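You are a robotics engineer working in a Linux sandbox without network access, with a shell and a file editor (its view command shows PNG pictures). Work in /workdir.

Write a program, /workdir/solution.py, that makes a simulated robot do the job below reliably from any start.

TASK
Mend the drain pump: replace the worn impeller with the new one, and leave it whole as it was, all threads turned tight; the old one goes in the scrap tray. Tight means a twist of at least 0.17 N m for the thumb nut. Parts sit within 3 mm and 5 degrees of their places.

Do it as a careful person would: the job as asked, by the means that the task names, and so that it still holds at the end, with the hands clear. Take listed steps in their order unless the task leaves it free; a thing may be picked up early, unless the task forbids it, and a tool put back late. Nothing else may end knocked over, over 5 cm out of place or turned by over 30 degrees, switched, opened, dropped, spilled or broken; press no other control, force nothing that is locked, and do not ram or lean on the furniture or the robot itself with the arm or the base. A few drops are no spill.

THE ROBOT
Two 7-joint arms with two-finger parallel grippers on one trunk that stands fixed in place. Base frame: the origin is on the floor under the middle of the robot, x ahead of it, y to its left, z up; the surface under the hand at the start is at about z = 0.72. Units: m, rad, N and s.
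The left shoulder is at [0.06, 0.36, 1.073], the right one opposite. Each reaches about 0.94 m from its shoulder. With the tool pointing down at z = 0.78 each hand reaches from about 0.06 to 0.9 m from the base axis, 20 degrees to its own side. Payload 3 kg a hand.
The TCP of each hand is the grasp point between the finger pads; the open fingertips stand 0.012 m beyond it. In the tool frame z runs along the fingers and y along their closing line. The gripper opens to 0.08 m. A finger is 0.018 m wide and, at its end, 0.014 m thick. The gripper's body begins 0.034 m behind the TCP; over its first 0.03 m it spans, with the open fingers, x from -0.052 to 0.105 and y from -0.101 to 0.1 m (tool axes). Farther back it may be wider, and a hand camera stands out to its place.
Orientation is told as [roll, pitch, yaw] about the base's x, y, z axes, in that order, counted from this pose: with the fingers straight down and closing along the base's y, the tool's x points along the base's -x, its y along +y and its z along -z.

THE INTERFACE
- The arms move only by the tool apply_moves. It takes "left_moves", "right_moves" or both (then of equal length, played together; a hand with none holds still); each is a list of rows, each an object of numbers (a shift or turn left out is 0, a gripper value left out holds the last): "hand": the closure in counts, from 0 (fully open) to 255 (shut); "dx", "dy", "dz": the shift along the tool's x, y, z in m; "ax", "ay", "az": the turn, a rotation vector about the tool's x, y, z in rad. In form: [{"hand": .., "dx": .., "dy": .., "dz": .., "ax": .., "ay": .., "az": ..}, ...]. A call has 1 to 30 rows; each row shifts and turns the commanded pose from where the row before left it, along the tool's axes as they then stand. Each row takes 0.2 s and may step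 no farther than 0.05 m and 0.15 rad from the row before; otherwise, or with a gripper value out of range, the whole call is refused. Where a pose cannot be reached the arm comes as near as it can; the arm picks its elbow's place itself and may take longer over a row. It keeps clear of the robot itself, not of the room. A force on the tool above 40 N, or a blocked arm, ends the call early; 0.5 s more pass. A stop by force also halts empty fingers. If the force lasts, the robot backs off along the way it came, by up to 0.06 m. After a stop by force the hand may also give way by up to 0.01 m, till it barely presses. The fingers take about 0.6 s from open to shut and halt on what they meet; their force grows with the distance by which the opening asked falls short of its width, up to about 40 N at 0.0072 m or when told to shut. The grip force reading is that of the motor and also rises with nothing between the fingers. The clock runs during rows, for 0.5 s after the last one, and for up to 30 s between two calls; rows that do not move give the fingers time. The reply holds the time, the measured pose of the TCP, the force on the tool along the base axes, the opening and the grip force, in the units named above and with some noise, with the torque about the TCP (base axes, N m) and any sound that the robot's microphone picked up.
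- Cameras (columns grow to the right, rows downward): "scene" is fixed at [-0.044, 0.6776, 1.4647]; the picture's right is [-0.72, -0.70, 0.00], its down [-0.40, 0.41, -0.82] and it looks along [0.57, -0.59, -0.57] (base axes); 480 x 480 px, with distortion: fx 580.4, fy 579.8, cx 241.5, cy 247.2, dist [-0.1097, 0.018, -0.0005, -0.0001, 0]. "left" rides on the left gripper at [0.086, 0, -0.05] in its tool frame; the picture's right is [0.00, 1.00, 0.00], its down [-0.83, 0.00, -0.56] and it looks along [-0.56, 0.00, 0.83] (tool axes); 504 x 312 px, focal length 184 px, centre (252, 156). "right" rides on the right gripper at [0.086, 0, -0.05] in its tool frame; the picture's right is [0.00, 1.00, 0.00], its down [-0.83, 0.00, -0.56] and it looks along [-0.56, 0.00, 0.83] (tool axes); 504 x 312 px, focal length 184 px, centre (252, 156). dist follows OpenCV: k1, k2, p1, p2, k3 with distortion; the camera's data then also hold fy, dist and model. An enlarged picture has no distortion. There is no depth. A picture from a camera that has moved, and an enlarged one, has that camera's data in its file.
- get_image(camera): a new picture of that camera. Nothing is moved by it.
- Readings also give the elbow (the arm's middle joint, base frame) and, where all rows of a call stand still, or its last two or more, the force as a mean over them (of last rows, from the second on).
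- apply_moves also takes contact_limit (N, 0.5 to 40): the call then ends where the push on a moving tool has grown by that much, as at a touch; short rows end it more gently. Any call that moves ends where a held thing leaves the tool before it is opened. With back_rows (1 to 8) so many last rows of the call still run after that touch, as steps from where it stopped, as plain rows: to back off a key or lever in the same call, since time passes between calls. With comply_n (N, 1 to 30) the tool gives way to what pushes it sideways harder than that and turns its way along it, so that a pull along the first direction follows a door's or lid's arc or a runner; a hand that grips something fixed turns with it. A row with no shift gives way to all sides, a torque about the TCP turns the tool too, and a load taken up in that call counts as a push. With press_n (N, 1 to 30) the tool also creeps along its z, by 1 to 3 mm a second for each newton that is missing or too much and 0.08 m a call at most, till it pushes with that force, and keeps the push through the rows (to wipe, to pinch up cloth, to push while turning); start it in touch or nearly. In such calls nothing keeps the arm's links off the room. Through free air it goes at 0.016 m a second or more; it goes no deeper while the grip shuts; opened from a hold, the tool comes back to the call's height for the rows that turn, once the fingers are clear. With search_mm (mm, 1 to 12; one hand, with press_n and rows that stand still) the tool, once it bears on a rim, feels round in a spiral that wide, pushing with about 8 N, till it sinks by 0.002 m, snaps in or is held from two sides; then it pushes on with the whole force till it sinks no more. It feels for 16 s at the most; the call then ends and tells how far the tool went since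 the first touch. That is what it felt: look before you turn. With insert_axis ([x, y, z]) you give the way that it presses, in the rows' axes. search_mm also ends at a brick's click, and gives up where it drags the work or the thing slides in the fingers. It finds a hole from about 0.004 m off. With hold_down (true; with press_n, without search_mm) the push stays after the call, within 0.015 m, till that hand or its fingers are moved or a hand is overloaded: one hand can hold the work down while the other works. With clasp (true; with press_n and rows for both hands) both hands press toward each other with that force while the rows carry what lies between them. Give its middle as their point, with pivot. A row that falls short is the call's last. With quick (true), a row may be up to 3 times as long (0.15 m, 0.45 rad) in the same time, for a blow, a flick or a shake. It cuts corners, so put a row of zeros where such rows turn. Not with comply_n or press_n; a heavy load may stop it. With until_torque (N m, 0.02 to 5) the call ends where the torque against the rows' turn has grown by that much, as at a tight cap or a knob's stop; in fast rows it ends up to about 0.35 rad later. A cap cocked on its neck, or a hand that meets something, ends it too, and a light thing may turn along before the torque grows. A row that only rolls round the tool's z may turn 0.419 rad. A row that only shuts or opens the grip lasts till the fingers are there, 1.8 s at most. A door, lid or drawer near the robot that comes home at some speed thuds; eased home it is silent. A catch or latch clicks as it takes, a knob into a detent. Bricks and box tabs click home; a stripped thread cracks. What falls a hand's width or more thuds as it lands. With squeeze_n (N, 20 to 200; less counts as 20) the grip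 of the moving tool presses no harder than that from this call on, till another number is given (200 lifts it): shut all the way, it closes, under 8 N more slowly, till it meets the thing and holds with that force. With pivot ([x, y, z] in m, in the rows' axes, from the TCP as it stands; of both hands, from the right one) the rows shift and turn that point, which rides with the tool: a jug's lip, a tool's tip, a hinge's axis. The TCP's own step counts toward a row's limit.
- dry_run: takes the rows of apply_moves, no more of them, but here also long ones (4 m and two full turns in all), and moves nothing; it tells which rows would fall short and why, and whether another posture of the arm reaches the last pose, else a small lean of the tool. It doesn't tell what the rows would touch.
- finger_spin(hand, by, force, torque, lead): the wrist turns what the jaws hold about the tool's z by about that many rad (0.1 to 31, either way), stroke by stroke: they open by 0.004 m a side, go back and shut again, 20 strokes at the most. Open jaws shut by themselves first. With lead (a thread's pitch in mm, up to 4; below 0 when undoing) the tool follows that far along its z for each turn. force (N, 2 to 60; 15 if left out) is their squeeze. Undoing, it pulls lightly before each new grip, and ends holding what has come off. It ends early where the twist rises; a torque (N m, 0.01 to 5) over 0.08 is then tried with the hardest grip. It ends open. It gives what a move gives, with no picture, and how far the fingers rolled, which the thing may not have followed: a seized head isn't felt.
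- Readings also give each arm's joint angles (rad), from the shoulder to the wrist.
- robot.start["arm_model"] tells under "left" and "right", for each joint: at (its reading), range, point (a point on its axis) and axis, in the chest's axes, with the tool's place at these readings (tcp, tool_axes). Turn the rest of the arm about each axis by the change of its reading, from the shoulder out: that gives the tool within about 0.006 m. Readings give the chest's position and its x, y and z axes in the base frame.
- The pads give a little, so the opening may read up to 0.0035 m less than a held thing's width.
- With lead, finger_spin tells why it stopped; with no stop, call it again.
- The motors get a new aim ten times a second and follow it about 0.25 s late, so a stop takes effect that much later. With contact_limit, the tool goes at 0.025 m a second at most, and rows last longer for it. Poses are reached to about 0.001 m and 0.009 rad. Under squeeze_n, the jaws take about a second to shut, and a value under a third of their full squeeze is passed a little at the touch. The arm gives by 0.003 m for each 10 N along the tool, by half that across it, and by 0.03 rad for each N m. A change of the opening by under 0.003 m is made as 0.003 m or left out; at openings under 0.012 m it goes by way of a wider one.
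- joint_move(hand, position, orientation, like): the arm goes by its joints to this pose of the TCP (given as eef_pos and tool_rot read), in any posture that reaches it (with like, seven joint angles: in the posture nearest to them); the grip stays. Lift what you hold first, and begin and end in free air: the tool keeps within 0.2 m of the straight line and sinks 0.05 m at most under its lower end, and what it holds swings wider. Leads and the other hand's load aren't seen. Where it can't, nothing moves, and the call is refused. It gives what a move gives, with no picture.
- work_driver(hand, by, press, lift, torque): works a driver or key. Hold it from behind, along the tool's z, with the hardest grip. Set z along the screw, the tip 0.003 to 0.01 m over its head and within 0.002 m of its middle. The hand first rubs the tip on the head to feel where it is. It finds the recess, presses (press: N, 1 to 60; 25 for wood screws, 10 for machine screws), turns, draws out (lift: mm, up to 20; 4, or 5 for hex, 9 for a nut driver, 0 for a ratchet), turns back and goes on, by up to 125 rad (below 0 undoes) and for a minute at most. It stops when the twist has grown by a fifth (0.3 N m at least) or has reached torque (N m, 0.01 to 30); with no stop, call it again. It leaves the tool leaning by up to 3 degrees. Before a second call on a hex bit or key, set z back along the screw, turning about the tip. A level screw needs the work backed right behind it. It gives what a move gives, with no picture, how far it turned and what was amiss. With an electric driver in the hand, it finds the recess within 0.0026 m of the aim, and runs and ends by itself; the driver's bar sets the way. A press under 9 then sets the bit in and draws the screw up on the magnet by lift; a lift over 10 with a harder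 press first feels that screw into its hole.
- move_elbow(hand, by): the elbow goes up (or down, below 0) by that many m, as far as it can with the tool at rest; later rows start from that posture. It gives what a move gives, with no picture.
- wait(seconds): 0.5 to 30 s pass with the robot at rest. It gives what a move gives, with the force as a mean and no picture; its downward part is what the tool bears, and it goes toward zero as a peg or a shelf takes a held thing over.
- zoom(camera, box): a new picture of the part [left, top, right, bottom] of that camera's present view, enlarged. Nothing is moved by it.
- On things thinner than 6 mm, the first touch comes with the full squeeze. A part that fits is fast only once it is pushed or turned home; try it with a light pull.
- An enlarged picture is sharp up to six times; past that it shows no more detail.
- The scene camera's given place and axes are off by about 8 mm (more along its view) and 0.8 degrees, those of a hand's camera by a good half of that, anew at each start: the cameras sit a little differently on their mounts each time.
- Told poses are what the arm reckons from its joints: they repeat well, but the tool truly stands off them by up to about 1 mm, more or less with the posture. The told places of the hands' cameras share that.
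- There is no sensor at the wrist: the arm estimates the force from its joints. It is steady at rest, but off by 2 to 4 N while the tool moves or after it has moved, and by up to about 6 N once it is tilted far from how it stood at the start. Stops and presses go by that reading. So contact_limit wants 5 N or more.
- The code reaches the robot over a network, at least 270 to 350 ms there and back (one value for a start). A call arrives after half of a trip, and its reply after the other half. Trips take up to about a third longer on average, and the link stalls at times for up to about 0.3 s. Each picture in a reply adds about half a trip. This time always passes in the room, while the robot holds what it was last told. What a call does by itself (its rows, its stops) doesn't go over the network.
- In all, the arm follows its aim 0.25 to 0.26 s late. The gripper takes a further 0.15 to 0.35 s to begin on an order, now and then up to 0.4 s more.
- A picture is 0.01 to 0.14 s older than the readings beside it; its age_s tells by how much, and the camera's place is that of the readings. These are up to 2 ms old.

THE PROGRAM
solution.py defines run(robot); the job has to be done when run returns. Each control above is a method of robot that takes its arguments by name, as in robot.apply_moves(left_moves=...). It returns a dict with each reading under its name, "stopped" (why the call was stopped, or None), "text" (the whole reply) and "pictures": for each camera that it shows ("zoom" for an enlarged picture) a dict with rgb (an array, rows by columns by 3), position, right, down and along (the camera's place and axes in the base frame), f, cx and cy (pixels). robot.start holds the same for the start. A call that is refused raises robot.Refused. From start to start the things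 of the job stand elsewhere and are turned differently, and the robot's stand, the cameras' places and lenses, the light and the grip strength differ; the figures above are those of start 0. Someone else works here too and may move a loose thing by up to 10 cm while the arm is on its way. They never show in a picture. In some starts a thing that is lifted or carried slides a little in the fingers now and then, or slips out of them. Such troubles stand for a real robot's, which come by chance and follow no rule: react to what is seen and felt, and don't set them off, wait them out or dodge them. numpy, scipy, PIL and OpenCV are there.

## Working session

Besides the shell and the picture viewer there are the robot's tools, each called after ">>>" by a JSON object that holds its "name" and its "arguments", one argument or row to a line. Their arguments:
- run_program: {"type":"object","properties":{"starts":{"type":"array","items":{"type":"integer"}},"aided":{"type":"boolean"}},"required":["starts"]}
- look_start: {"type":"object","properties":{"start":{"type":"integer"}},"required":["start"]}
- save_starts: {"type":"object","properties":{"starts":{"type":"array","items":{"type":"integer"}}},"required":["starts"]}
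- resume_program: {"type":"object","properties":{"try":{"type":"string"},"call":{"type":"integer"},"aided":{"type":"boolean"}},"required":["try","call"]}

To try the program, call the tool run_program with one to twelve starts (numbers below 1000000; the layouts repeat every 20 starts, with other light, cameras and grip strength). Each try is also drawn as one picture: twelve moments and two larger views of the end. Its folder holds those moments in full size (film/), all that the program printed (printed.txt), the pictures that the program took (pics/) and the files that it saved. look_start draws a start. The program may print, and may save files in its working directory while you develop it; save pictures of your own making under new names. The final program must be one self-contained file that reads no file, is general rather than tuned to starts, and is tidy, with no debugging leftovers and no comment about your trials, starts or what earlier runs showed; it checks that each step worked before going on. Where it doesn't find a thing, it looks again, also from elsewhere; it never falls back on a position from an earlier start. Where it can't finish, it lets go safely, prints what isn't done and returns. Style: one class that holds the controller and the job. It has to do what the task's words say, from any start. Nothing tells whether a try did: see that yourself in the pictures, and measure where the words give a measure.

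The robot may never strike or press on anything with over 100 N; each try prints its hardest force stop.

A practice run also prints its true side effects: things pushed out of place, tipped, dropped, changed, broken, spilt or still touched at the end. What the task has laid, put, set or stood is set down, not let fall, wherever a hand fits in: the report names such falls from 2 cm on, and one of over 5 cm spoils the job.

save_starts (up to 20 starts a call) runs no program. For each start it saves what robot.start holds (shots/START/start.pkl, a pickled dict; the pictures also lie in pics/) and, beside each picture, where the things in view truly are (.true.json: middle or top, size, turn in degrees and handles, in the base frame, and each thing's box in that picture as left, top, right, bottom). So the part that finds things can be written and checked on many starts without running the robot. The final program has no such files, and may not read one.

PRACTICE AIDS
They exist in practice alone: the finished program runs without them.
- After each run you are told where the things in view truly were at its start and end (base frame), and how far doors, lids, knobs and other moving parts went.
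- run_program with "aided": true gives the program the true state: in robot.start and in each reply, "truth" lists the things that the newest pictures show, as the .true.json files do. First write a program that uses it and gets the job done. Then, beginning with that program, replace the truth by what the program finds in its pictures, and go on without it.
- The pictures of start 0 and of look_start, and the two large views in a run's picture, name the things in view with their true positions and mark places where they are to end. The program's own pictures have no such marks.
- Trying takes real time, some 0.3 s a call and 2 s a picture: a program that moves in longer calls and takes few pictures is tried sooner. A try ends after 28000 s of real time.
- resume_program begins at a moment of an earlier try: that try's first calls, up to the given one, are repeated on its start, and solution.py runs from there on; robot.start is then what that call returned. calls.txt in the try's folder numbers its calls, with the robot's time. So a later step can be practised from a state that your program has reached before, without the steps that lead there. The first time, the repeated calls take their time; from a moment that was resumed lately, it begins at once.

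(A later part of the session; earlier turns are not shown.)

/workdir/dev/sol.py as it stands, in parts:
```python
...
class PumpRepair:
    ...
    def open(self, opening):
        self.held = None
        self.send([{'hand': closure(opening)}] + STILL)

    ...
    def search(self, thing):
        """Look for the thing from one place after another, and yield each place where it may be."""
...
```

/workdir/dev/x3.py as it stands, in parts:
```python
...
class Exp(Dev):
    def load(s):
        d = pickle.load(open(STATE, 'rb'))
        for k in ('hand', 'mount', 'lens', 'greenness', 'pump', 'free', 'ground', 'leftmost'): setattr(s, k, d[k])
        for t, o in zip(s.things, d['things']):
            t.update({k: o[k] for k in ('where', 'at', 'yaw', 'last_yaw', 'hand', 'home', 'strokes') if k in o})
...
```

>>> {"name": "run_program", "arguments": {
  "starts": [40,41,43,44,46,48,51,55,49,50],
  "aided": true
}}

```text
start 40: the program ran to its end; ended at 1661 s after 584 calls; force stops 1, the hardest at 40 N; side effects: pump impeller worn is still touched; pump impeller worn was dropped, not set down; picture: runs/050_start40/film.png
truly, at the start (base frame, m): new impeller middle [0.424, -0.059, 0.735], turned -13.0 degrees; yellow strainer middle [0.39, 0.13, 0.809], turned -90.0 degrees; grey pump cover middle [0.405, 0.13, 0.822], turned -90.0 degrees; thumb nut middle [0.45, 0.13, 0.801], turned -90.0 degrees; thumb nut middle [0.36, 0.182, 0.801], turned -90.0 degrees; thumb nut middle [0.36, 0.078, 0.801], turned -90.0 degrees; scrap tray top [0.289, -0.008, 0.724], turned -2.0 degrees; pump leaflet middle [0.597, 0.064, 0.853], turned -88.0 degrees; scrap tray middle [0.289, -0.008, 0.735], turned -2.0 degrees
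truly, at the end (base frame, m): new impeller middle [0.424, -0.059, 0.735], turned -13.0 degrees; wear plate middle [0.569, 0.406, 0.731], turned -90.0 degrees; yellow strainer middle [0.484, 0.442, 0.742], turned 84.0 degrees; grey pump cover middle [0.366, -0.231, 0.755], turned -90.0 degrees; red shaft cap middle [0.545, 0.502, 0.727], turned -108.0 degrees; thumb nut middle [0.484, 0.37, 0.729], turned -131.0 degrees; thumb nut middle [0.448, 0.298, 0.729], turned 87.0 degrees; thumb nut middle [0.256, 0.129, 0.729], turned -69.0 degrees; worn impeller middle [0.181, 0.188, 0.725], turned -76.0 degrees; scrap tray top [0.289, -0.008, 0.724], turned -2.0 degrees
Trying again: the hand was stopped while turning a nut.
Trying again: the strainer slipped out of the fingers.
Trying again: the worn impeller slipped out of the fingers.
Stopped: the worn impeller is not to be found. Not done: scrap the worn impeller; fit the new impeller; refit shaft cap; refit wear plate; refit strainer; refit cover; refit thumb nut 1; refit thumb nut 2; refit thumb nut 3; tighten thumb nut 3; tighten thumb nut 2; tighten thumb nut 1.

start 41: the program ran to its end; ended at 3042 s after 1026 calls; force stops 0; side effects: none; picture: runs/050_start41/film.png
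truly, at the start (base frame, m): new impeller middle [0.419, -0.045, 0.735], turned -81.0 degrees; grey pump cover middle [0.405, 0.08, 0.822], turned -90.0 degrees; thumb nut middle [0.45, 0.08, 0.801], turned -90.0 degrees; thumb nut middle [0.36, 0.132, 0.801], turned -90.0 degrees; thumb nut middle [0.36, 0.028, 0.801], turned -90.0 degrees; scrap tray top [0.551, -0.145, 0.724], turned -57.0 degrees; pump leaflet middle [0.646, 0.212, 0.853], turned -78.0 degrees; scrap tray middle [0.551, -0.145, 0.735], turned -57.0 degrees
truly, at the end (base frame, m): grey pump cover middle [0.406, 0.08, 0.822], turned -90.0 degrees; thumb nut middle [0.45, 0.08, 0.801], turned -74.0 degrees; thumb nut middle [0.36, 0.132, 0.801], turned -10.0 degrees; thumb nut middle [0.36, 0.028, 0.801], turned -21.0 degrees; worn impeller middle [0.552, -0.147, 0.739], turned -44.0 degrees; scrap tray top [0.551, -0.145, 0.724], turned -57.0 degrees
Trying again: the thumb nut 1 slipped out of the fingers.
Trying again: the cover slipped out of the fingers.
Trying again: the worn impeller slipped out of the fingers.
Trying again: the new impeller slipped out of the fingers.
The pump is mended.

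start 43: the program ran to its end; ended at 1134 s after 360 calls; force stops 0; side effects: none; picture: runs/050_start43/film.png
truly, at the start (base frame, m): new impeller middle [0.422, -0.173, 0.735], turned 66.0 degrees; yellow strainer middle [0.44, 0.13, 0.809], turned -90.0 degrees; grey pump cover middle [0.455, 0.13, 0.822], turned -90.0 degrees; thumb nut middle [0.5, 0.13, 0.801], turned -90.0 degrees; thumb nut middle [0.41, 0.182, 0.801], turned -90.0 degrees; thumb nut middle [0.41, 0.078, 0.801], turned -90.0 degrees; scrap tray top [0.389, -0.061, 0.724], turned 9.0 degrees; pump leaflet middle [0.73, -0.004, 0.853], turned -100.0 degrees; scrap tray middle [0.389, -0.061, 0.735], turned 9.0 degrees
truly, at the end (base frame, m): new impeller middle [0.422, -0.173, 0.735], turned 66.0 degrees; wear plate middle [0.545, -0.038, 0.731], turned -90.0 degrees; yellow strainer middle [0.568, 0.069, 0.742], turned -90.0 degrees; grey pump cover middle [0.498, 0.406, 0.755], turned -90.0 degrees; red shaft cap middle [0.587, 0.241, 0.731], turned -77.0 degrees; thumb nut middle [0.569, 0.226, 0.729], turned -105.0 degrees; thumb nut middle [0.498, 0.286, 0.729], turned 116.0 degrees; thumb nut middle [0.317, 0.083, 0.729], turned 6.0 degrees; worn impeller middle [0.44, 0.13, 0.779], turned -90.0 degrees; scrap tray top [0.389, -0.061, 0.724], turned 9.0 degrees
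Trying again: the shaft cap slipped out of the fingers.
Stopped: the shaft cap is not to be found. Not done: take off shaft cap; scrap the worn impeller; fit the new impeller; refit shaft cap; refit wear plate; refit strainer; refit cover; refit thumb nut 1; refit thumb nut 2; refit thumb nut 3; tighten thumb nut 3; tighten thumb nut 2; tighten thumb nut 1.

start 44: the program ran to its end; ended at 1760 s after 633 calls; force stops 0; side effects: none; picture: runs/050_start44/film.png
truly, at the start (base frame, m): new impeller middle [0.557, 0.119, 0.735], turned -37.0 degrees; grey pump cover middle [0.455, 0.08, 0.822], turned -90.0 degrees; thumb nut middle [0.5, 0.08, 0.801], turned -90.0 degrees; thumb nut middle [0.41, 0.132, 0.801], turned -90.0 degrees; thumb nut middle [0.41, 0.028, 0.801], turned -90.0 degrees; scrap tray top [0.377, -0.092, 0.724], turned 0.0 degrees; pump leaflet middle [0.742, 0.07, 0.853], turned -96.0 degrees; scrap tray middle [0.377, -0.092, 0.735], turned 0.0 degrees
truly, at the end (base frame, m): new impeller middle [0.44, 0.08, 0.779], turned -91.0 degrees; wear plate middle [0.44, 0.08, 0.789], turned -90.0 degrees; yellow strainer middle [0.52, -0.109, 0.742], turned -89.0 degrees; grey pump cover middle [0.583, 0.311, 0.755], turned -89.0 degrees; red shaft cap middle [0.44, 0.08, 0.802], turned 36.0 degrees; thumb nut middle [0.556, -0.038, 0.729], turned 168.0 degrees; thumb nut middle [0.46, 0.25, 0.729], turned 128.0 degrees; thumb nut middle [0.314, 0.045, 0.729], turned 137.0 degrees; worn impeller middle [0.373, -0.113, 0.739], turned -85.0 degrees; scrap tray top [0.377, -0.092, 0.724], turned 0.0 degrees; pump leaflet middle [0.742, 0.07, 0.853], turned -96.0 degrees
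Trying again: the shaft cap slipped out of the fingers.
Trying again: the worn impeller slipped out of the fingers.
Trying again: the new impeller slipped out of the fingers.
Trying again: the fallen new impeller is not between the fingers.
Trying again: the shaft cap slipped out of the fingers.
Stopped: the left hand cannot reach [ 0.521 -0.11   0.906]. Not done: refit strainer; refit cover; refit thumb nut 1; refit thumb nut 2; refit thumb nut 3; tighten thumb nut 3; tighten thumb nut 2; tighten thumb nut 1.
The hand could not be cleared: the left hand was stopped on its way.

start 46: the program ran to its end; ended at 2453 s after 942 calls; force stops 1, the hardest at 40 N; side effects: none; picture: runs/050_start46/film.png
truly, at the start (base frame, m): new impeller middle [0.346, 0.157, 0.735], turned 34.0 degrees; grey pump cover middle [0.455, 0.18, 0.822], turned -90.0 degrees; thumb nut middle [0.5, 0.18, 0.801], turned -90.0 degrees; thumb nut middle [0.41, 0.232, 0.801], turned -90.0 degrees; thumb nut middle [0.41, 0.128, 0.801], turned -90.0 degrees; scrap tray top [0.478, -0.057, 0.724], turned 142.0 degrees; scrap tray middle [0.478, -0.057, 0.735], turned 142.0 degrees; pump leaflet middle [0.736, 0.293, 0.853], turned -108.0 degrees
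truly, at the end (base frame, m): new impeller middle [0.44, 0.18, 0.779], turned 29.0 degrees; wear plate middle [0.539, 0.205, 0.731], turned -87.0 degrees; yellow strainer middle [0.557, 0.069, 0.742], turned -90.0 degrees; grey pump cover middle [0.487, 0.515, 0.755], turned -90.0 degrees; red shaft cap middle [0.44, 0.18, 0.802], turned -90.0 degrees; thumb nut middle [0.52, 0.323, 0.729], turned -45.0 degrees; thumb nut middle [0.496, 0.395, 0.729], turned 19.0 degrees; thumb nut middle [0.34, 0.033, 0.729], turned -43.0 degrees; worn impeller middle [0.481, -0.058, 0.739], turned -105.0 degrees; scrap tray top [0.478, -0.057, 0.724], turned 142.0 degrees
Trying again: the thumb nut 1 slipped out of the fingers.
Trying again: the worn impeller slipped out of the fingers.
Trying again: the worn impeller is not back on its foot.
Trying again: the worn impeller is not back on its foot.
Trying again: the worn impeller slipped out of the fingers.
Trying again: the worn impeller is not back on its foot.
Trying again: the wear plate slipped out of the fingers.
Trying again: the left hand was stopped on its way.
Trying again: the left hand was stopped on its way.
Trying again: the left hand was stopped on its way.
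Trying again: the left hand was stopped on its way.
Stopped: a step failed again and again. Not done: refit wear plate; refit strainer; refit cover; refit thumb nut 1; refit thumb nut 2; refit thumb nut 3; tighten thumb nut 3; tighten thumb nut 2; tighten thumb nut 1.

start 48: the program ran to its end; ended at 3133 s after 1098 calls; force stops 1, the hardest at 42 N; side effects: none; picture: runs/050_start48/film.png
truly, at the start (base frame, m): new impeller middle [0.325, -0.006, 0.735], turned -73.0 degrees; grey pump cover middle [0.405, 0.18, 0.822], turned -90.0 degrees; thumb nut middle [0.45, 0.18, 0.801], turned -90.0 degrees; thumb nut middle [0.36, 0.232, 0.801], turned -90.0 degrees; thumb nut middle [0.36, 0.128, 0.801], turned -90.0 degrees; scrap tray top [0.422, -0.13, 0.724], turned -167.0 degrees; pump leaflet middle [0.655, 0.194, 0.853], turned -91.0 degrees; scrap tray middle [0.422, -0.13, 0.735], turned -167.0 degrees
truly, at the end (base frame, m): grey pump cover middle [0.406, 0.181, 0.822], turned -90.0 degrees; thumb nut middle [0.45, 0.18, 0.801], turned 164.0 degrees; thumb nut middle [0.36, 0.232, 0.801], turned 9.0 degrees; thumb nut middle [0.36, 0.128, 0.801], turned -14.0 degrees; worn impeller middle [0.42, -0.13, 0.739], turned -15.0 degrees; scrap tray top [0.422, -0.13, 0.724], turned -167.0 degrees
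Trying again: the thumb nut 1 slipped out of the fingers.
Trying again: the cover slipped out of the fingers.
Trying again: the strainer slipped out of the fingers.
Trying again: the worn impeller slipped out of the fingers.
Trying again: the worn impeller slipped out of the fingers.
Trying again: the new impeller slipped out of the fingers.
Trying again: the wear plate slipped out of the fingers.
The pump is mended.

start 51: the program ran to its end; ended at 1437 s after 516 calls; force stops 1, the hardest at 42 N; side effects: none; picture: runs/050_start51/film.png
truly, at the start (base frame, m): new impeller middle [0.499, 0.382, 0.735], turned 57.0 degrees; yellow strainer middle [0.44, 0.23, 0.809], turned -90.0 degrees; grey pump cover middle [0.455, 0.23, 0.822], turned -90.0 degrees; thumb nut middle [0.5, 0.23, 0.801], turned -90.0 degrees; thumb nut middle [0.41, 0.282, 0.801], turned -90.0 degrees; thumb nut middle [0.41, 0.178, 0.801], turned -90.0 degrees; scrap tray top [0.351, 0.057, 0.724], turned 127.0 degrees; scrap tray middle [0.351, 0.057, 0.735], turned 127.0 degrees; pump leaflet middle [0.659, 0.339, 0.853], turned -90.0 degrees
truly, at the end (base frame, m): new impeller middle [0.44, 0.23, 0.779], turned -150.0 degrees; wear plate middle [0.483, -0.026, 0.731], turned -90.0 degrees; yellow strainer middle [0.436, 0.574, 0.742], turned -166.0 degrees; grey pump cover middle [0.642, -0.002, 0.755], turned -90.0 degrees; red shaft cap middle [0.441, 0.143, 0.727], turned 156.0 degrees; thumb nut middle [0.52, 0.058, 0.729], turned -108.0 degrees; thumb nut middle [0.473, 0.502, 0.729], turned 112.0 degrees; thumb nut middle [0.303, 0.202, 0.729], turned 14.0 degrees; worn impeller middle [0.334, 0.072, 0.739], turned -59.0 degrees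; scrap tray top [0.351, 0.057, 0.724], turned 127.0 degrees; pump leaflet middle [0.659, 0.339, 0.853], turned -90.0 degrees
Trying again: the strainer slipped out of the fingers.
Trying again: the worn impeller slipped out of the fingers.
Trying again: the new impeller slipped out of the fingers.
Trying again: the shaft cap slipped out of the fingers.
Stopped: the fingers cannot get at the shaft cap. Not done: refit shaft cap; refit wear plate; refit strainer; refit cover; refit thumb nut 1; refit thumb nut 2; refit thumb nut 3; tighten thumb nut 3; tighten thumb nut 2; tighten thumb nut 1.

start 55: the program ran to its end; ended at 1539 s after 552 calls; force stops 0; side effects: none; picture: runs/050_start55/film.png
truly, at the start (base frame, m): new impeller middle [0.67, 0.057, 0.735], turned -104.0 degrees; yellow strainer middle [0.54, -0.02, 0.809], turned -90.0 degrees; grey pump cover middle [0.555, -0.02, 0.822], turned -90.0 degrees; thumb nut middle [0.6, -0.02, 0.801], turned -90.0 degrees; thumb nut middle [0.51, 0.032, 0.801], turned -90.0 degrees; thumb nut middle [0.51, -0.072, 0.801], turned -90.0 degrees; scrap tray top [0.69, -0.1, 0.724], turned 12.0 degrees
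truly, at the end (base frame, m): new impeller middle [0.534, 0.1, 0.735], turned 136.0 degrees; wear plate middle [0.481, 0.166, 0.731], turned -90.0 degrees; yellow strainer middle [0.412, -0.014, 0.742], turned -89.0 degrees; grey pump cover middle [0.545, -0.206, 0.755], turned -90.0 degrees; red shaft cap middle [0.64, 0.179, 0.727], turned -90.0 degrees; thumb nut middle [0.567, 0.154, 0.729], turned -121.0 degrees; thumb nut middle [0.435, 0.095, 0.729], turned 103.0 degrees; thumb nut middle [0.436, -0.134, 0.729], turned 65.0 degrees; worn impeller middle [0.684, -0.106, 0.739], turned -127.0 degrees; scrap tray top [0.69, -0.1, 0.724], turned 12.0 degrees
Trying again: the thumb nut 2 slipped out of the fingers.
Trying again: the thumb nut 3 slipped out of the fingers.
Trying again: the worn impeller slipped out of the fingers.
Stopped: the left hand cannot reach [0.65  0.035 0.87 ]. Not done: fit the new impeller; refit shaft cap; refit wear plate; refit strainer; refit cover; refit thumb nut 1; refit thumb nut 2; refit thumb nut 3; tighten thumb nut 3; tighten thumb nut 2; tighten thumb nut 1.

start 49: the program ran to its end; ended at 3426 s after 1160 calls; force stops 0; side effects: none; picture: runs/050_start49/film.png
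truly, at the start (base frame, m): new impeller middle [0.352, -0.087, 0.735], turned -52.0 degrees; yellow strainer middle [0.44, 0.03, 0.809], turned -90.0 degrees; grey pump cover middle [0.455, 0.03, 0.822], turned -90.0 degrees; thumb nut middle [0.5, 0.03, 0.801], turned -90.0 degrees; thumb nut middle [0.41, 0.082, 0.801], turned -90.0 degrees; thumb nut middle [0.41, -0.022, 0.801], turned -90.0 degrees; scrap tray top [0.525, -0.17, 0.724], turned 45.0 degrees; pump leaflet middle [0.785, 0.142, 0.853], turned -101.0 degrees; scrap tray middle [0.525, -0.17, 0.735], turned 45.0 degrees
truly, at the end (base frame, m): yellow strainer middle [0.44, 0.03, 0.809], turned -90.0 degrees; grey pump cover middle [0.456, 0.031, 0.822], turned -90.0 degrees; thumb nut middle [0.5, 0.03, 0.801], turned 156.0 degrees; thumb nut middle [0.41, 0.082, 0.801], turned -90.0 degrees; thumb nut middle [0.41, -0.022, 0.801], turned -46.0 degrees; worn impeller middle [0.524, -0.17, 0.739], turned 135.0 degrees; scrap tray top [0.525, -0.17, 0.724], turned 45.0 degrees
Trying again: the shaft cap slipped out of the fingers.
Trying again: the worn impeller slipped out of the fingers.
Trying again: the new impeller slipped out of the fingers.
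Trying again: the thumb nut 1 slipped out of the fingers.
The pump is mended.

start 50: the program ran to its end; ended at 2848 s after 980 calls; force stops 0; side effects: none; picture: runs/050_start50/film.png
truly, at the start (base frame, m): new impeller middle [0.301, 0.065, 0.735], turned 147.0 degrees; yellow strainer middle [0.39, 0.13, 0.809], turned -90.0 degrees; grey pump cover middle [0.405, 0.13, 0.822], turned -90.0 degrees; thumb nut middle [0.45, 0.13, 0.801], turned -90.0 degrees; thumb nut middle [0.36, 0.182, 0.801], turned -90.0 degrees; thumb nut middle [0.36, 0.078, 0.801], turned -90.0 degrees; scrap tray top [0.394, -0.13, 0.724], turned -44.0 degrees; pump leaflet middle [0.69, 0.224, 0.853], turned -84.0 degrees; scrap tray middle [0.394, -0.13, 0.735], turned -44.0 degrees
truly, at the end (base frame, m): yellow strainer middle [0.39, 0.13, 0.809], turned -129.0 degrees; grey pump cover middle [0.406, 0.131, 0.822], turned -90.0 degrees; thumb nut middle [0.45, 0.13, 0.801], turned -101.0 degrees; thumb nut middle [0.36, 0.182, 0.801], turned -2.0 degrees; thumb nut middle [0.36, 0.078, 0.801], turned -15.0 degrees; worn impeller middle [0.384, -0.145, 0.739], turned -170.0 degrees; scrap tray top [0.394, -0.13, 0.724], turned -44.0 degrees
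Trying again: the cover is not to be seen in the pump.
Trying again: the strainer slipped out of the fingers.
Trying again: the shaft cap slipped out of the fingers.
Trying again: the worn impeller slipped out of the fingers.
Trying again: the new impeller slipped out of the fingers.
The pump is mended.
```

```bash
cd /workdir/runs; echo "## 40"; grep -B8 -A6 "passed its limit" 050_start40/log.txt | cut -c1-230; echo "## 50"; grep -A14 -m1 "take off cover" 050_start50/log.txt | cut -c1-200
```

```text
## 40
      fit measure pic 24 #105 [360.0, 181.9, 791.9] d [0.03, -0.02, -0.12] yaw -0.1 lean 0.0 q 0.84 [([0.36, 0.182, 0.801], -90.0, 0)]
    feel_down left [0.8154, 10, 0.003] -> False tcp [359.1, 181.9, 815.2] yaw -60.2 F [-0.6, 1.5, 1.1] w 0.0378 g 0.0  
      fit note_hold pic 25 #114 [360.1, 182.0, 792.1] d [0.01, 0.02, 0.21] yaw -0.1 lean 0.0 q 0.89 [([0.36, 0.182, 0.801], -90.0, 0)]
      fit look_at_hold pic 25 #114 [360.0, 182.2, 792.5] d [-0.12, 0.21, 0.4] yaw -0.1 lean 1.0 q 0.93 [([0.36, 0.182, 0.801], -90.0, 0)]
    note_hold left ['thumb nut 2', 0.0003] -> None tcp [360.0, 182.1, 815.5] yaw -60.1 F [-0.6, 1.6, 1.2] w 0.0242 g 25.8  off [-0.15, 0.01, 23.4]
    comes_off left [] -> False tcp [360.3, 182.2, 815.8] yaw -24.4 F [0.1, 0.1, -0.9] w 0.0332 g 0.1  
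    comes_off left [] -> False tcp [360.4, 182.1, 816.1] yaw -24.1 F [0.5, 1.3, 0.0] w 0.0337 g 0.0  
    comes_off left [] -> False tcp [360.1, 182.2, 816.1] yaw -24.4 F [1.6, 1.7, -0.9] w 0.033 g 0.1  
      ! #131 apply_moves stopped in row 22 (left hand): the force on the tool passed its limit at 40 N (the readings are from after the stop); the commande [0.3599, 0.1809, 0.8156] [-0.3, 0.8, 0.6] 0.0239
    unscrew raised LookupError('the hand was stopped while turning a nut') #131
== take off thumb nut 2 t 408.9 #133
    travel left [[0.3601, 0.182, 0.7921], -1.0488, 0.9506, 0.038] -> None tcp [360.0, 182.5, 951.2] yaw -60.3 F [0.9, -0.9, -0.7] w 0.0391 g 0.1 q [0.26, -0.44, 0.3, 2.85, 0.19, 0.72, -0.66] 
      fit measure pic 26 #135 [360.0, 181.7, 793.8] d [-0.06, -0.32, 0.19] yaw -0.1 lean 0.0 q 0.93 [([0.36, 0.182, 0.803], -75.0, 0)]
      fit measure pic 27 #141 [360.0, 181.7, 793.6] d [0.01, -0.0, 0.03] yaw -0.1 lean 0.0 q 0.85 [([0.36, 0.182, 0.803], -75.0, 0)]
    feel_down left [0.8171, 10, 0.003] -> False tcp [360.2, 181.3, 816.9] yaw -60.3 F [0.2, 0.4, 0.7] w 0.0391 g 0.1  
## 50
== take off cover t 717.6 #199
    travel right [[0.42, -0.58], 0.0, 1.02] -> None tcp [421.3, -580.4, 1021.8] yaw -0.2 F [-0.9, 1.6, -0.8] w 0.0382 g 0.1 q [-0.41, -0.32, -0.14, 2.54, -0.06, 0.91, -0.5] 
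    travel left [[0.3902, 0.1302, 0.787], 0.0, 0.9685, 0.072] -> None tcp [389.6, 130.0, 967.7] yaw 0.1 F [0.0, -2.0, 0.0] w 0.0722 g 0.0 q [0.53, -0.28, 0.08, 2.67, 0.04, 0.75, 0.58] 
      fit measure pic 31 #203 [390.4, 129.8, 787.0] d [0.21, -0.38, 0.01] yaw 0.0 lean 0.0 q 0.86 [([0.405, 0.13, 0.822], -90.0, 0)]
      fit measure pic 31 #203 [390.4, 129.8, 787.0] d [0.01, 0.0, -0.0] yaw 0.4 lean 0.0 q 0.80 [([0.405, 0.13, 0.822], -90.0, 0)]
      fit measure pic 32 #210 [390.4, 129.9, 787.0] d [0.02, 0.08, -0.0] yaw 0.3 lean 0.0 q 0.34 [([0.405, 0.13, 0.822], -90.0, 0)]
== take off cover t 743.6 #212
    travel left [[0.3902, 0.1302, 0.787], 0.0, 0.9685, 0.072] -> None tcp [389.8, 130.6, 968.8] yaw 0.0 F [-0.3, -0.6, -1.3] w 0.072 g 0.0 q [0.52, -0.28, 0.09, 2.67, 0.04, 0.75, 0.58] 
      fit measure pic 33 #214 [389.9, 130.1, 786.9] d [-0.27, -0.11, -0.1] yaw 0.0 lean 0.0 q 0.84 [([0.405, 0.13, 0.822], -90.0, 0)]
      fit measure pic 33 #214 [390.0, 130.1, 786.8] d [0.04, 0.02, -0.13] yaw 0.1 lean 0.0 q 0.79 [([0.405, 0.13, 0.822], -90.0, 0)]
      fit measure pic 34 #221 [389.9, 130.1, 787.3] d [-0.03, 0.04, 0.33] yaw -0.1 lean 0.0 q 0.75 [([0.405, 0.13, 0.822], -90.0, 0)]
    feel_down left [0.8288, 10, 0.003] -> False tcp [389.9, 130.0, 829.0] yaw 0.1 F [-0.8, -2.3, -0.7] w 0.072 g 0.1  
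      fit note_hold pic 35 #224 [390.1, 130.1, 787.6] d [0.21, 0.16, 0.23] yaw 0.0 lean 0.0 q 0.67 [([0.405, 0.13, 0.822], -90.0, 0)]
      fit look_at_hold pic 35 #224 [390.4, 130.2, 787.8] d [0.27, 0.11, 0.23] yaw 0.2 lean 0.5 q 0.70 [([0.405, 0.13, 0.822], -90.0, 0)]
    note_hold left ['cover', 0.0003] -> None tcp [389.9, 130.0, 829.1] yaw 0.0 F [-0.8, -2.2, -0.7] w 0.0498 g 35.0  off [-0.31, 0.16, 41.53]
```

```bash
cd /workdir/runs; echo "## 44"; tail -14 050_start44/log.txt | cut -c1-290; echo "## 55"; tail -22 050_start55/log.txt | cut -c1-250 | head -12; echo "## 46"; grep -A12 "DROP.*wear" 050_start46/log.txt | cut -c1-240
```

```text
## 44
      fit look_at_hold pic 88 #616 [375.3, 225.7, 720.1] d [0.04, -0.09, -0.01] yaw -44.6 lean 0.3 q 0.90 [([0.375, 0.226, 0.731], -135.0, 0)]
    note_hold left ['wear plate', 0.0003] -> None tcp [375.3, 225.9, 743.7] yaw -44.9 F [1.6, 0.7, -0.1] w 0.0311 g 41.1  off [-0.03, -0.15, 23.6]
    travel left [[0.4402, 0.0804, 0.778], -0.002] -> None tcp [439.7, 79.9, 844.3] yaw -0.5 F [1.6, 1.4, -1.3] w 0.0311 g 40.6 q [2.63, -0.48, -2.08, 2.44, -0.79, 0.61, 1.18] 
      fit look_at_hold pic 89 #620 [440.0, 80.2, 790.4] d [-0.02, -0.08, 0.06] yaw 0.3 lean 0.1 q 0.88 [([0.44, 0.08, 0.801], -90.0, 0)]
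    hold_is_unchanged left ['wear plate'] -> True tcp [440.0, 80.4, 813.9] yaw 0.0 F [1.3, 1.0, -0.4] w 0.0311 g 41.1  
      ! #621 apply_moves stopped in row 21 (left hand): the force on the tool changed by as much as was asked; the commanded pose now lies on the row's lin [0.44, 0.08, 0.8019] [2.0, 1.0, -0.3] 0.0311
    feel_down left [0.7936, 10, 0.0008] -> True tcp [440.1, 80.1, 801.9] yaw 0.0 F [2.2, 1.2, -0.5] w 0.0311 g 41.7  
      fit stands_proud pic 90 #625 [440.2, 80.0, 778.3] d [-0.01, -0.48, -0.22] yaw 0.2 lean 0.0 q 0.80 [([0.44, 0.08, 0.789], -90.0, 0)]
    stands_proud left ['wear plate', [0.4402, 0.0804, 0.778]] -> 0.0003 tcp [439.9, 80.5, 822.1] yaw 0.0 F [2.8, -0.7, 0.3] w 0.0481 g 0.0  
== refit strainer t 1745.6 #625
    travel raised RuntimeError('the left hand cannot reach [ 0.521 -0.11   0.906]') #632
      ! #633 apply_moves stopped in row 15 (left hand): the arm was blocked; the commanded pose is now the measured one [0.4512, 0.3516, 0.9809] [0.2, 0.0, -0.6] 0.0341
    travel raised LookupError('the left hand was stopped on its way') #633
end 1759.7 pics 90 cpu 47
## 55
  DROP ('worn impeller', 'scrap') [685.4, -103.1, 804.2] tilt 0.63 [([0.684, -0.106, 0.739], 0)] #504
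    travel raised LookupError('the worn impeller slipped out of the fingers') #505
== scrap the worn impeller t 1436.3 #507
    travel right [[0.688, -0.102, 0.724], 0.1752, 0.88, 0.08] -> None tcp [687.8, -101.9, 880.3] yaw 9.8 F [0.2, -1.3, 1.3] w 0.0798 g 0.0 q [0.32, 0.62, 0.08, 1.69, -0.06, 0.83, 0.25] 
    travel right [[0.688, -0.102, 0.724], 2.1752, 0.88, 0.08] -> None tcp [687.8, -102.4, 879.8] yaw 124.5 F [0.4, -0.5, 2.8] w 0.0798 g 0.1 q [0.03, 0.67, 0.42, 1.68, -0.34, 0.87, -1.59] 
      fit how_it_lies pic 65 #514 [684.1, -105.7, 723.9] d [0.1, 0.31, -0.12] yaw 0.0 lean 0.4 q 0.74 [([0.684, -0.106, 0.739], -127.0, 0)]
      fit how_it_lies pic 65 #514 [688.6, -121.0, 746.9] d [-0.23, -0.2, 0.57] yaw -82.6 lean 111.6 q 0.25 [([0.684, -0.106, 0.739], -127.0, 0)]
      fit how_it_lies pic 65 #514 [693.1, -116.8, 747.8] d [0.54, 0.41, 0.13] yaw -82.3 lean 125.1 q 0.30 [([0.684, -0.106, 0.739], -127.0, 0)]
    fell_into_tray right ['worn impeller'] -> True tcp [687.8, -102.4, 879.8] yaw 124.5 F [0.4, -0.5, 2.8] w 0.0798 g 0.1  
== fit the new impeller t 1448.5 #514
    travel right [[0.42, -0.58], 0.0, 1.02] -> None tcp [420.7, -580.7, 1021.0] yaw 0.3 F [0.0, -0.1, 0.2] w 0.0798 g 0.1 q [-0.55, -0.31, 0.0, 2.55, 0.0, 0.91, -0.56] 
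    travel left [[0.672, 0.058, 0.72], 0.0, 0.9, 0.027] -> None tcp [672.2, 59.2, 898.5] yaw 0.1 F [-1.1, -0.5, -0.8] w 0.027 g 0.0 q [-0.05, 0.7, 0.61, 1.65, -0.48, 0.95, 0.74] 
## 46
```

```bash
cd /workdir/runs; python3 - <<'E'
import re,glob,numpy as np
for pat in ('041_*','039_*','050_*'):
    o=[]
    for f in sorted(glob.glob(pat+'/log.txt')):
        q=np.array([eval(m) for m in re.findall(r' q (\[[^\]]*\])',open(f).read())])
        o.append('%s:%.1f/%.1f'%(f.split('/')[0][9:],abs(q[:,0]).max(),abs(q[:,2]).max()))
    print(pat,' '.join(o))
last=None
for l in open('050_start44/log.txt'):
    m=re.search(r' q (\[[^\]]*\])',l)
    if m and 'left' in l:
        q=eval(m.group(1))
        if last is not None and abs(q[0]-last[0])>0.45 and max(abs(q[0]),abs(last[0]))>1: print(last,'->',l.strip()[:60],q)
        last=q
    elif 'leaning' in l or 'DROP' in l: print(l.strip()[:70])
E
tail -9 050_start55/log.txt | cut -c1-250; grep -A14 "DROP.*plate\|wear plate slipped" 050_start46/log.txt | cut -c1-240 | head -24
```

```text
041_* 22:2.6/2.2 28:2.6/2.2 32:2.6/2.1 33:2.6/2.2 34:1.5/1.0 35:1.4/0.9 36:2.6/2.2 37:2.6/2.2 38:2.4/2.0 39:2.6/2.1 6:2.7/2.1 7:2.6/2.1
039_* 20:1.5/1.3 21:2.9/2.2 22:2.5/2.4 23:1.1/0.9 24:2.6/2.1 25:2.4/2.0 26:1.3/0.9 27:2.2/2.5 28:2.6/2.4 29:2.6/2.2 30:2.6/2.2 31:1.6/1.7
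050_* 40:2.3/2.2 41:2.1/1.4 43:0.8/1.0 44:2.6/2.4 46:1.8/2.4 48:2.6/2.2 49:1.2/1.0 50:2.6/2.5 51:2.5/2.5 55:0.8/0.8
DROP ('shaft cap', 'park') [335.7, 117.6, 820.3] tilt 0.54 [([0.246, 0
DROP ('worn impeller', 'scrap') [381.1, -85.8, 820.5] tilt 0.72 [([0.3
DROP near ('new impeller', 'lower_into_seat') [538.1, 23.9, 762.0] pit
take_leaning raised LookupError('the fallen new impeller is not betwee
[0.39, 0.32, 0.34, 2.14, -0.17, 0.71, -3.0] -> travel left [[0.4402, 0.0801, 0.7643], 0.2546] -> None tcp [ [1.11, 0.22, -0.44, 2.49, 0.22, 0.46, 0.73]
DROP near ('shaft cap', 'lower_into_seat') [350.8, 122.1, 743.0] pitch
[1.14, -0.27, -0.43, 2.87, -0.22, 0.53, 0.92] -> travel left [[0.3506, 0.1226, 0.72], -2.4704, 0.88, 0.08] -> [2.03, -0.85, -1.52, 2.7, -1.17, 0.95, -0.99]
take_leaning left ['shaft cap', [0.3633, 0.1102, 0.7202], [[0.9998, 0.
[1.37, -0.53, -1.13, 2.85, -0.78, 0.7, 0.16] -> travel left [[0.4402, 0.0804, 0.778], -0.002] -> None tcp [4 [2.63, -0.48, -2.08, 2.44, -0.79, 0.61, 1.18]
      fit measure pic 66 #518 [669.7, 56.4, 720.1] d [0.0, -0.01, 0.05] yaw 15.8 lean 0.0 q 0.92 [([0.67, 0.057, 0.735], -104.0, 0)]
      fit measure pic 67 #525 [669.8, 56.5, 719.7] d [0.09, 0.05, -0.26] yaw 15.8 lean 0.0 q 0.91 [([0.67, 0.057, 0.735], -104.0, 0)]
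    feel_down left [0.754, 10, 0.003] -> False tcp [670.5, 56.9, 754.4] yaw 0.9 F [-0.6, -0.6, -0.5] w 0.027 g 0.1  
      fit note_hold pic 68 #534 [669.8, 56.9, 720.0] d [-0.02, 0.07, 0.29] yaw 15.9 lean 0.0 q 0.89 [([0.67, 0.057, 0.735], -104.0, 0)]
      fit look_at_hold pic 68 #534 [669.5, 56.8, 720.3] d [-0.26, -0.08, 0.3] yaw 15.9 lean 0.5 q 0.89 [([0.67, 0.057, 0.735], -104.0, 0)]
    note_hold left ['new impeller', 0.0003] -> None tcp [670.4, 56.9, 754.4] yaw 0.9 F [-0.6, -0.4, -0.3] w 0.0144 g 40.2  off [0.74, 0.07, 34.37]
    travel raised RuntimeError('the left hand cannot reach [0.65  0.035 0.87 ]') #549
    travel left [[0.42, 0.482], 0.0, 1.02] -> None tcp [420.9, 482.2, 1021.0] yaw -0.2 F [-0.8, -1.0, 0.1] w 0.0395 g 0.3 q [-0.39, -0.45, 0.06, 2.66, 0.03, 0.93, -0.35] 
end 1538.7 pics 68 cpu 46
    travel raised LookupError('the wear plate slipped out of the fingers') #894
== refit wear plate t 2339.0 #896
    travel left [[0.5252, 0.2284, 0.72], -1.9199, 0.9, 0.048] -> None tcp [525.2, 228.1, 899.6] yaw -110.1 F [1.2, -2.5, 0.9] w 0.0481 g 0.0 q [0.47, 0.1, -0.19, 2.45, 0.04, 0.59, -1.67] 
      fit measure pic 124 #898 [539.2, 214.1, 720.0] d [0.01, -0.3, 0.02] yaw 0.4 lean 0.0 q 0.16 [([0.539, 0.205, 0.731], -87.0, 0)]
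    travel left [[0.5752, 0.2284], 0.7, 1.0] -> None tcp [575.1, 229.3, 1000.5] yaw 40.5 F [-0.9, 0.1, 0.7] w 0.0481 g 0.1 q [0.49, 0.04, -0.25, 2.22, 0.02, 0.89, 0.94] 
    travel left [[0.5752, 0.2284], -0.7, 1.0] -> None tcp [575.0, 227.4, 1000.1] yaw -40.2 F [0.5, 1.1, 0.5] w 0.0481 g 0.0 q [0.45, 0.04, -0.2, 2.22, 0.01, 0.88, -0.46] 
    sightings left ['wear plate', '..'] -> [array([0.54 , 0.206, 0.72 ]), array([0.628, 0.138, 0.72 ]), array([0.464, 0.57 , 0.72 ])] tcp [575.0, 227.4, 1000.1] yaw -40.2 F [0.5, 1.1, 0.5] w 0.0481 g 0.0  
    travel left [[0.54, 0.206, 0.72], -2.618, 0.9, 0.048] -> None tcp [539.9, 207.1, 899.6] yaw -150.1 F [0.4, -0.7, 2.1] w 0.0481 g 0.0 q [0.48, 0.15, -0.17, 2.38, 0.04, 0.62, -2.34] 
      fit measure pic 127 #904 [537.3, 204.8, 719.9] d [-0.71, -0.19, -0.11] yaw 0.4 lean 0.0 q 0.85 [([0.539, 0.205, 0.731], -87.0, 0)]
    travel left [[0.628, 0.138, 0.72], 0.0, 0.9, 0.048] -> None tcp [628.0, 138.2, 900.3] yaw 0.0 F [-0.9, -0.8, -0.3] w 0.0481 g 0.0 q [0.83, 0.45, -0.48, 1.99, 0.29, 0.77, 0.18] 
      fit measure pic 128 #906 [618.5, 137.8, 720.0] d [-0.54, -0.21, 0.03] yaw 0.4 lean 0.0 q 0.17 
    travel left [[0.464, 0.57, 0.72], -0.6981, 0.9, 0.048] -> None tcp [463.1, 569.4, 901.9] yaw -40.1 F [1.8, -1.1, 2.9] w 0.0481 g 0.0 q [0.3, 0.03, -0.78, 2.55, 0.04, 0.57, -1.2] 
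      fit measure pic 129 #908 [464.9, 572.9, 720.0] d [-0.15, -0.11, -0.0] yaw 0.4 lean 0.0 q 0.11 
    travel left [[0.5252, 0.3484], -0.3, 1.0] -> None tcp [526.7, 347.7, 999.4] yaw -17.0 F [1.2, 2.6, 0.1] w 0.0481 g 0.1 q [0.53, -0.16, -0.5, 2.44, -0.1, 0.86, -0.19] 
    travel left [[0.5252, 0.3484], -1.7, 1.0] -> None tcp [525.3, 348.3, 999.8] yaw -97.1 F [0.9, 0.2, -0.4] w 0.0481 g 0.1 q [0.7, -0.19, -0.66, 2.44, -0.16, 0.86, -1.55] 
```

```bash
cd /workdir/runs; python3 - <<'E'
import re,glob,numpy as np
for f in ['041_start22','041_start33','041_start37','041_start6','039_start21']:
    step='';prev={}
    print('#',f)
    for l in open(f+'/log.txt'):
        if l.startswith('=='): step=l[3:].split(' t ')[0]
        m=re.search(r'travel (\w+).* tcp (\[[^\]]*\]) yaw (\S+).* q (\[[^\]]*\])',l)
        if m:
            h=m.group(1); q=eval(m.group(4)); big=abs(q[0])>1.7
            if big or prev.get(h): print('  ',step,h,m.group(2),m.group(3),q)
            prev[h]=big
E
python3 -c "
import pickle;s=pickle.load(open('/workdir/shots/0/start.pkl','rb'))
m=s['arm_model']['left'];print([ (j['range']) for j in m['joints']] if 'joints' in m else m)"
```

```text
# 041_start22
   refit thumb nut 2 left [495.8, 382.4, 899.8] -0.2 [-1.84, 0.09, 1.77, 2.6, -0.15, 0.56, 0.05]
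   refit thumb nut 2 left [359.7, 280.9, 846.0] -95.7 [-1.94, 0.28, 1.98, 2.96, -0.73, 0.39, -0.92]
   refit thumb nut 3 left [419.2, 579.8, 1019.7] 0.1 [-2.59, 0.64, 2.09, 2.52, -0.63, 1.07, -0.06]
   tighten thumb nut 2 left [359.6, 281.4, 900.1] -60.0 [-2.12, 0.57, 2.18, 2.95, -0.77, 0.7, -0.27]
   tighten thumb nut 1 left [450.2, 229.0, 899.6] -179.8 [-1.4, 0.75, 1.62, 2.6, -1.03, 0.92, -2.1]
   tighten thumb nut 1 left [419.5, 579.6, 1019.8] 0.2 [-2.58, 0.65, 2.08, 2.52, -0.64, 1.08, -0.05]
# 041_start33
   refit thumb nut 3 left [421.5, 533.9, 1020.6] -0.1 [-2.45, 0.8, 2.07, 2.56, -0.75, 1.17, 0.14]
   tighten thumb nut 2 left [360.0, 82.6, 900.4] -60.2 [-1.22, 0.24, 1.9, 2.68, -0.42, 0.59, -0.0]
   tighten thumb nut 1 left [420.5, 533.6, 1021.2] -0.1 [-2.58, 0.68, 2.17, 2.58, -0.63, 1.08, 0.04]
# 041_start37
   refit thumb nut 2 left [484.0, 322.0, 899.7] -0.1 [-1.84, 0.13, 1.89, 2.64, -0.23, 0.56, 0.26]
   refit thumb nut 2 left [410.1, 181.4, 843.5] -95.4 [-1.57, -0.11, 2.1, 2.74, 0.28, 0.36, -1.39]
   refit thumb nut 3 left [419.9, 580.4, 1020.6] 0.1 [-2.57, 0.65, 2.08, 2.51, -0.64, 1.08, -0.05]
   tighten thumb nut 2 right [419.7, -580.3, 1019.3] 0.2 [-2.41, 0.86, 1.97, 2.49, -0.84, 1.23, 0.09]
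   tighten thumb nut 2 left [410.0, 181.9, 900.7] -59.9 [-1.66, 0.26, 2.05, 2.73, -0.43, 0.58, -0.27]
   tighten thumb nut 1 left [419.4, 579.8, 1021.5] 0.1 [-2.57, 0.66, 2.08, 2.51, -0.64, 1.09, -0.05]
# 041_start6
   refit wear plate left [440.8, 180.3, 845.8] -9.8 [2.44, -0.23, -2.1, 2.64, -0.48, 0.43, 0.61]
   refit strainer left [555.3, 70.3, 906.7] 0.1 [2.66, -0.58, -2.09, 2.09, -0.68, 0.86, 0.98]
   refit strainer left [440.2, 179.9, 867.6] -0.2 [2.0, -0.7, -1.69, 2.57, -1.06, 0.81, 1.17]
   refit cover left [473.8, 489.5, 902.1] -0.2 [1.21, -0.87, -1.56, 2.52, -1.1, 1.02, 0.45]
   refit cover left [439.6, 179.7, 884.4] -0.1 [1.94, -0.78, -1.6, 2.57, -1.09, 0.91, 1.19]
   refit thumb nut 1 left [556.0, 310.2, 900.3] 0.3 [1.83, -0.85, -1.7, 2.31, -1.06, 1.03, 0.82]
   refit thumb nut 1 left [501.0, 180.6, 846.2] -216.2 [2.08, -1.16, -1.73, 2.36, -1.37, 1.17, -2.54]
   refit thumb nut 2 left [495.1, 369.9, 900.0] 0.1 [1.49, -0.64, -1.58, 2.54, -0.94, 0.84, 0.63]
   refit thumb nut 2 left [410.0, 232.0, 837.3] -96.2 [1.84, -0.73, -1.72, 2.7, -1.24, 0.78, -0.49]
   refit thumb nut 3 left [420.9, 579.6, 1020.3] -0.1 [0.76, -0.9, -1.18, 2.48, -0.86, 1.26, 0.11]
   tighten thumb nut 1 left [500.8, 179.9, 899.3] -180.5 [2.04, -1.01, -1.62, 2.38, -1.19, 1.15, -1.98]
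   tighten thumb nut 1 left [420.8, 580.1, 1020.4] -0.2 [0.69, -0.78, -1.14, 2.49, -0.77, 1.18, 0.04]
# 039_start21
   refit wear plate left [459.1, 190.0, 900.0] -89.9 [1.87, -0.29, -1.53, 2.59, -0.5, 0.62, -0.8]
   refit wear plate left [390.8, 79.8, 844.4] -0.8 [2.62, -0.35, -2.03, 2.58, -0.69, 0.51, 1.18]
   refit strainer left [292.2, -75.6, 906.1] 0.2 [2.86, -0.52, -1.8, 2.37, -0.74, 0.8, 1.6]
   refit strainer left [389.5, 82.0, 867.3] -0.4 [2.24, -1.3, -1.61, 2.51, -1.44, 1.33, 1.58]
   refit cover left [328.8, -206.4, 902.0] 0.1 [1.84, 0.6, -0.78, 1.9, 0.55, 0.87, 0.78]
   refit cover left [390.6, 79.6, 884.2] -0.4 [2.06, 0.07, -1.33, 2.62, 0.14, 0.51, 0.59]
   refit thumb nut 1 left [459.9, 261.8, 899.8] -0.1 [1.53, -0.31, -1.37, 2.66, -0.54, 0.62, 0.63]
   refit thumb nut 1 left [449.7, 80.3, 844.5] -215.9 [2.37, -1.01, -1.79, 2.35, -1.28, 1.04, -2.33]
   refit thumb nut 2 left [256.1, -2.3, 900.9] -0.2 [2.3, -0.26, -1.29, 2.67, -0.45, 0.59, 1.39]
   refit thumb nut 2 left [359.6, 132.6, 855.3] -95.5 [2.06, -1.23, -1.62, 2.67, -1.45, 1.25, -0.1]
   refit thumb nut 3 left [419.6, 579.9, 1020.2] 0.1 [0.9, -1.21, -1.21, 2.45, -1.08, 1.51, 0.26]
   tighten thumb nut 2 right [420.6, -579.3, 1019.1] 0.3 [-2.41, 0.86, 1.97, 2.49, -0.83, 1.22, 0.09]
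   tighten thumb nut 2 left [359.9, 132.1, 900.0] -59.6 [1.98, -1.01, -1.46, 2.69, -1.22, 1.13, 0.44]
   tighten thumb nut 1 left [450.0, 79.5, 899.6] -179.8 [2.28, -1.22, -1.58, 2.34, -1.32, 1.33, -1.69]
   tighten thumb nut 1 left [421.7, 580.2, 1019.4] -0.4 [0.84, -1.06, -1.21, 2.46, -0.98, 1.38, 0.19]
{'at': [-0.05096, -0.28135, 0.00942, 2.28097, 0.00279, 1.14267, -0.04311], 'range': [[-2.86234, 2.86234], [-1.72788, 1.72788], [-2.86234, 2.86234], [0.10472, 3.03687], [-2.86234, 2.86234], [-0.57596, 3.12414], [-3.64774, 2.07694]], 'point': [[0.06, 0.36, 0.0], [0.06, 0.36, 0.0], [-0.0276, 0.3555, 0.3036], [0.0516, 0.3588, 0.3265], [0.4348, 0.3751, 0.2418], [0.4348, 0.3751, 0.2418], [0.5226, 0.3788, 0.1347]], 'axis': [[0.0, 0.0, -1.0], [-0.0509, 0.9987, 0.0], [0.2773, 0.0141, -0.9607], [-0.0418, 0.9991, 0.0026], [-0.9086, -0.0391, 0.4159], [-0.043, 0.9991, 0.0001], [0.0009, -0.0001, 1.0]], 'slides': [False, False, False, False, False, False, False], 'tcp': [0.5225, 0.3788, 0.0347], 'tool_axes': [[-1.0, 0.0002, 0.0009], [0.0002, 1.0, 0.0001], [-0.0009, 0.0001, -1.0]]}
```

```bash
cd /workdir; ls; ls dev; wc -l dev/sol.py dev/tail.py; ls runs | tail -15
```

```text
dev
pics
runs
shots
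solution.py
start0
view
base.py
d.py
d2.py
e.py
e1.py
g1.py
lay.py
m.py
mont.py
q.py
shapes.py
sol.py
sol_v1.py
sol_v10.py
sol_v2.py
sol_v3.py
sol_v4.py
sol_v5.py
sol_v6.py
sol_v7.py
sol_v8.py
sol_v9.py
t.py
t1.py
t10.py
t11.py
t12.py
t2.py
t3.py
t4.py
t5.py
t6.py
t7.py
t8.py
t9.py
tail.py
tune.py
vis.py
x1.py
x2.py
x3.py
x4.py
x5.py
x6.py
x7.py
 1258 dev/sol.py
   81 dev/tail.py
 1339 total
049_start46
049_start47
049_start48
049_start51
049_start55
050_start40
050_start41
050_start43
050_start44
050_start46
050_start48
050_start49
050_start50
050_start51
050_start55
```

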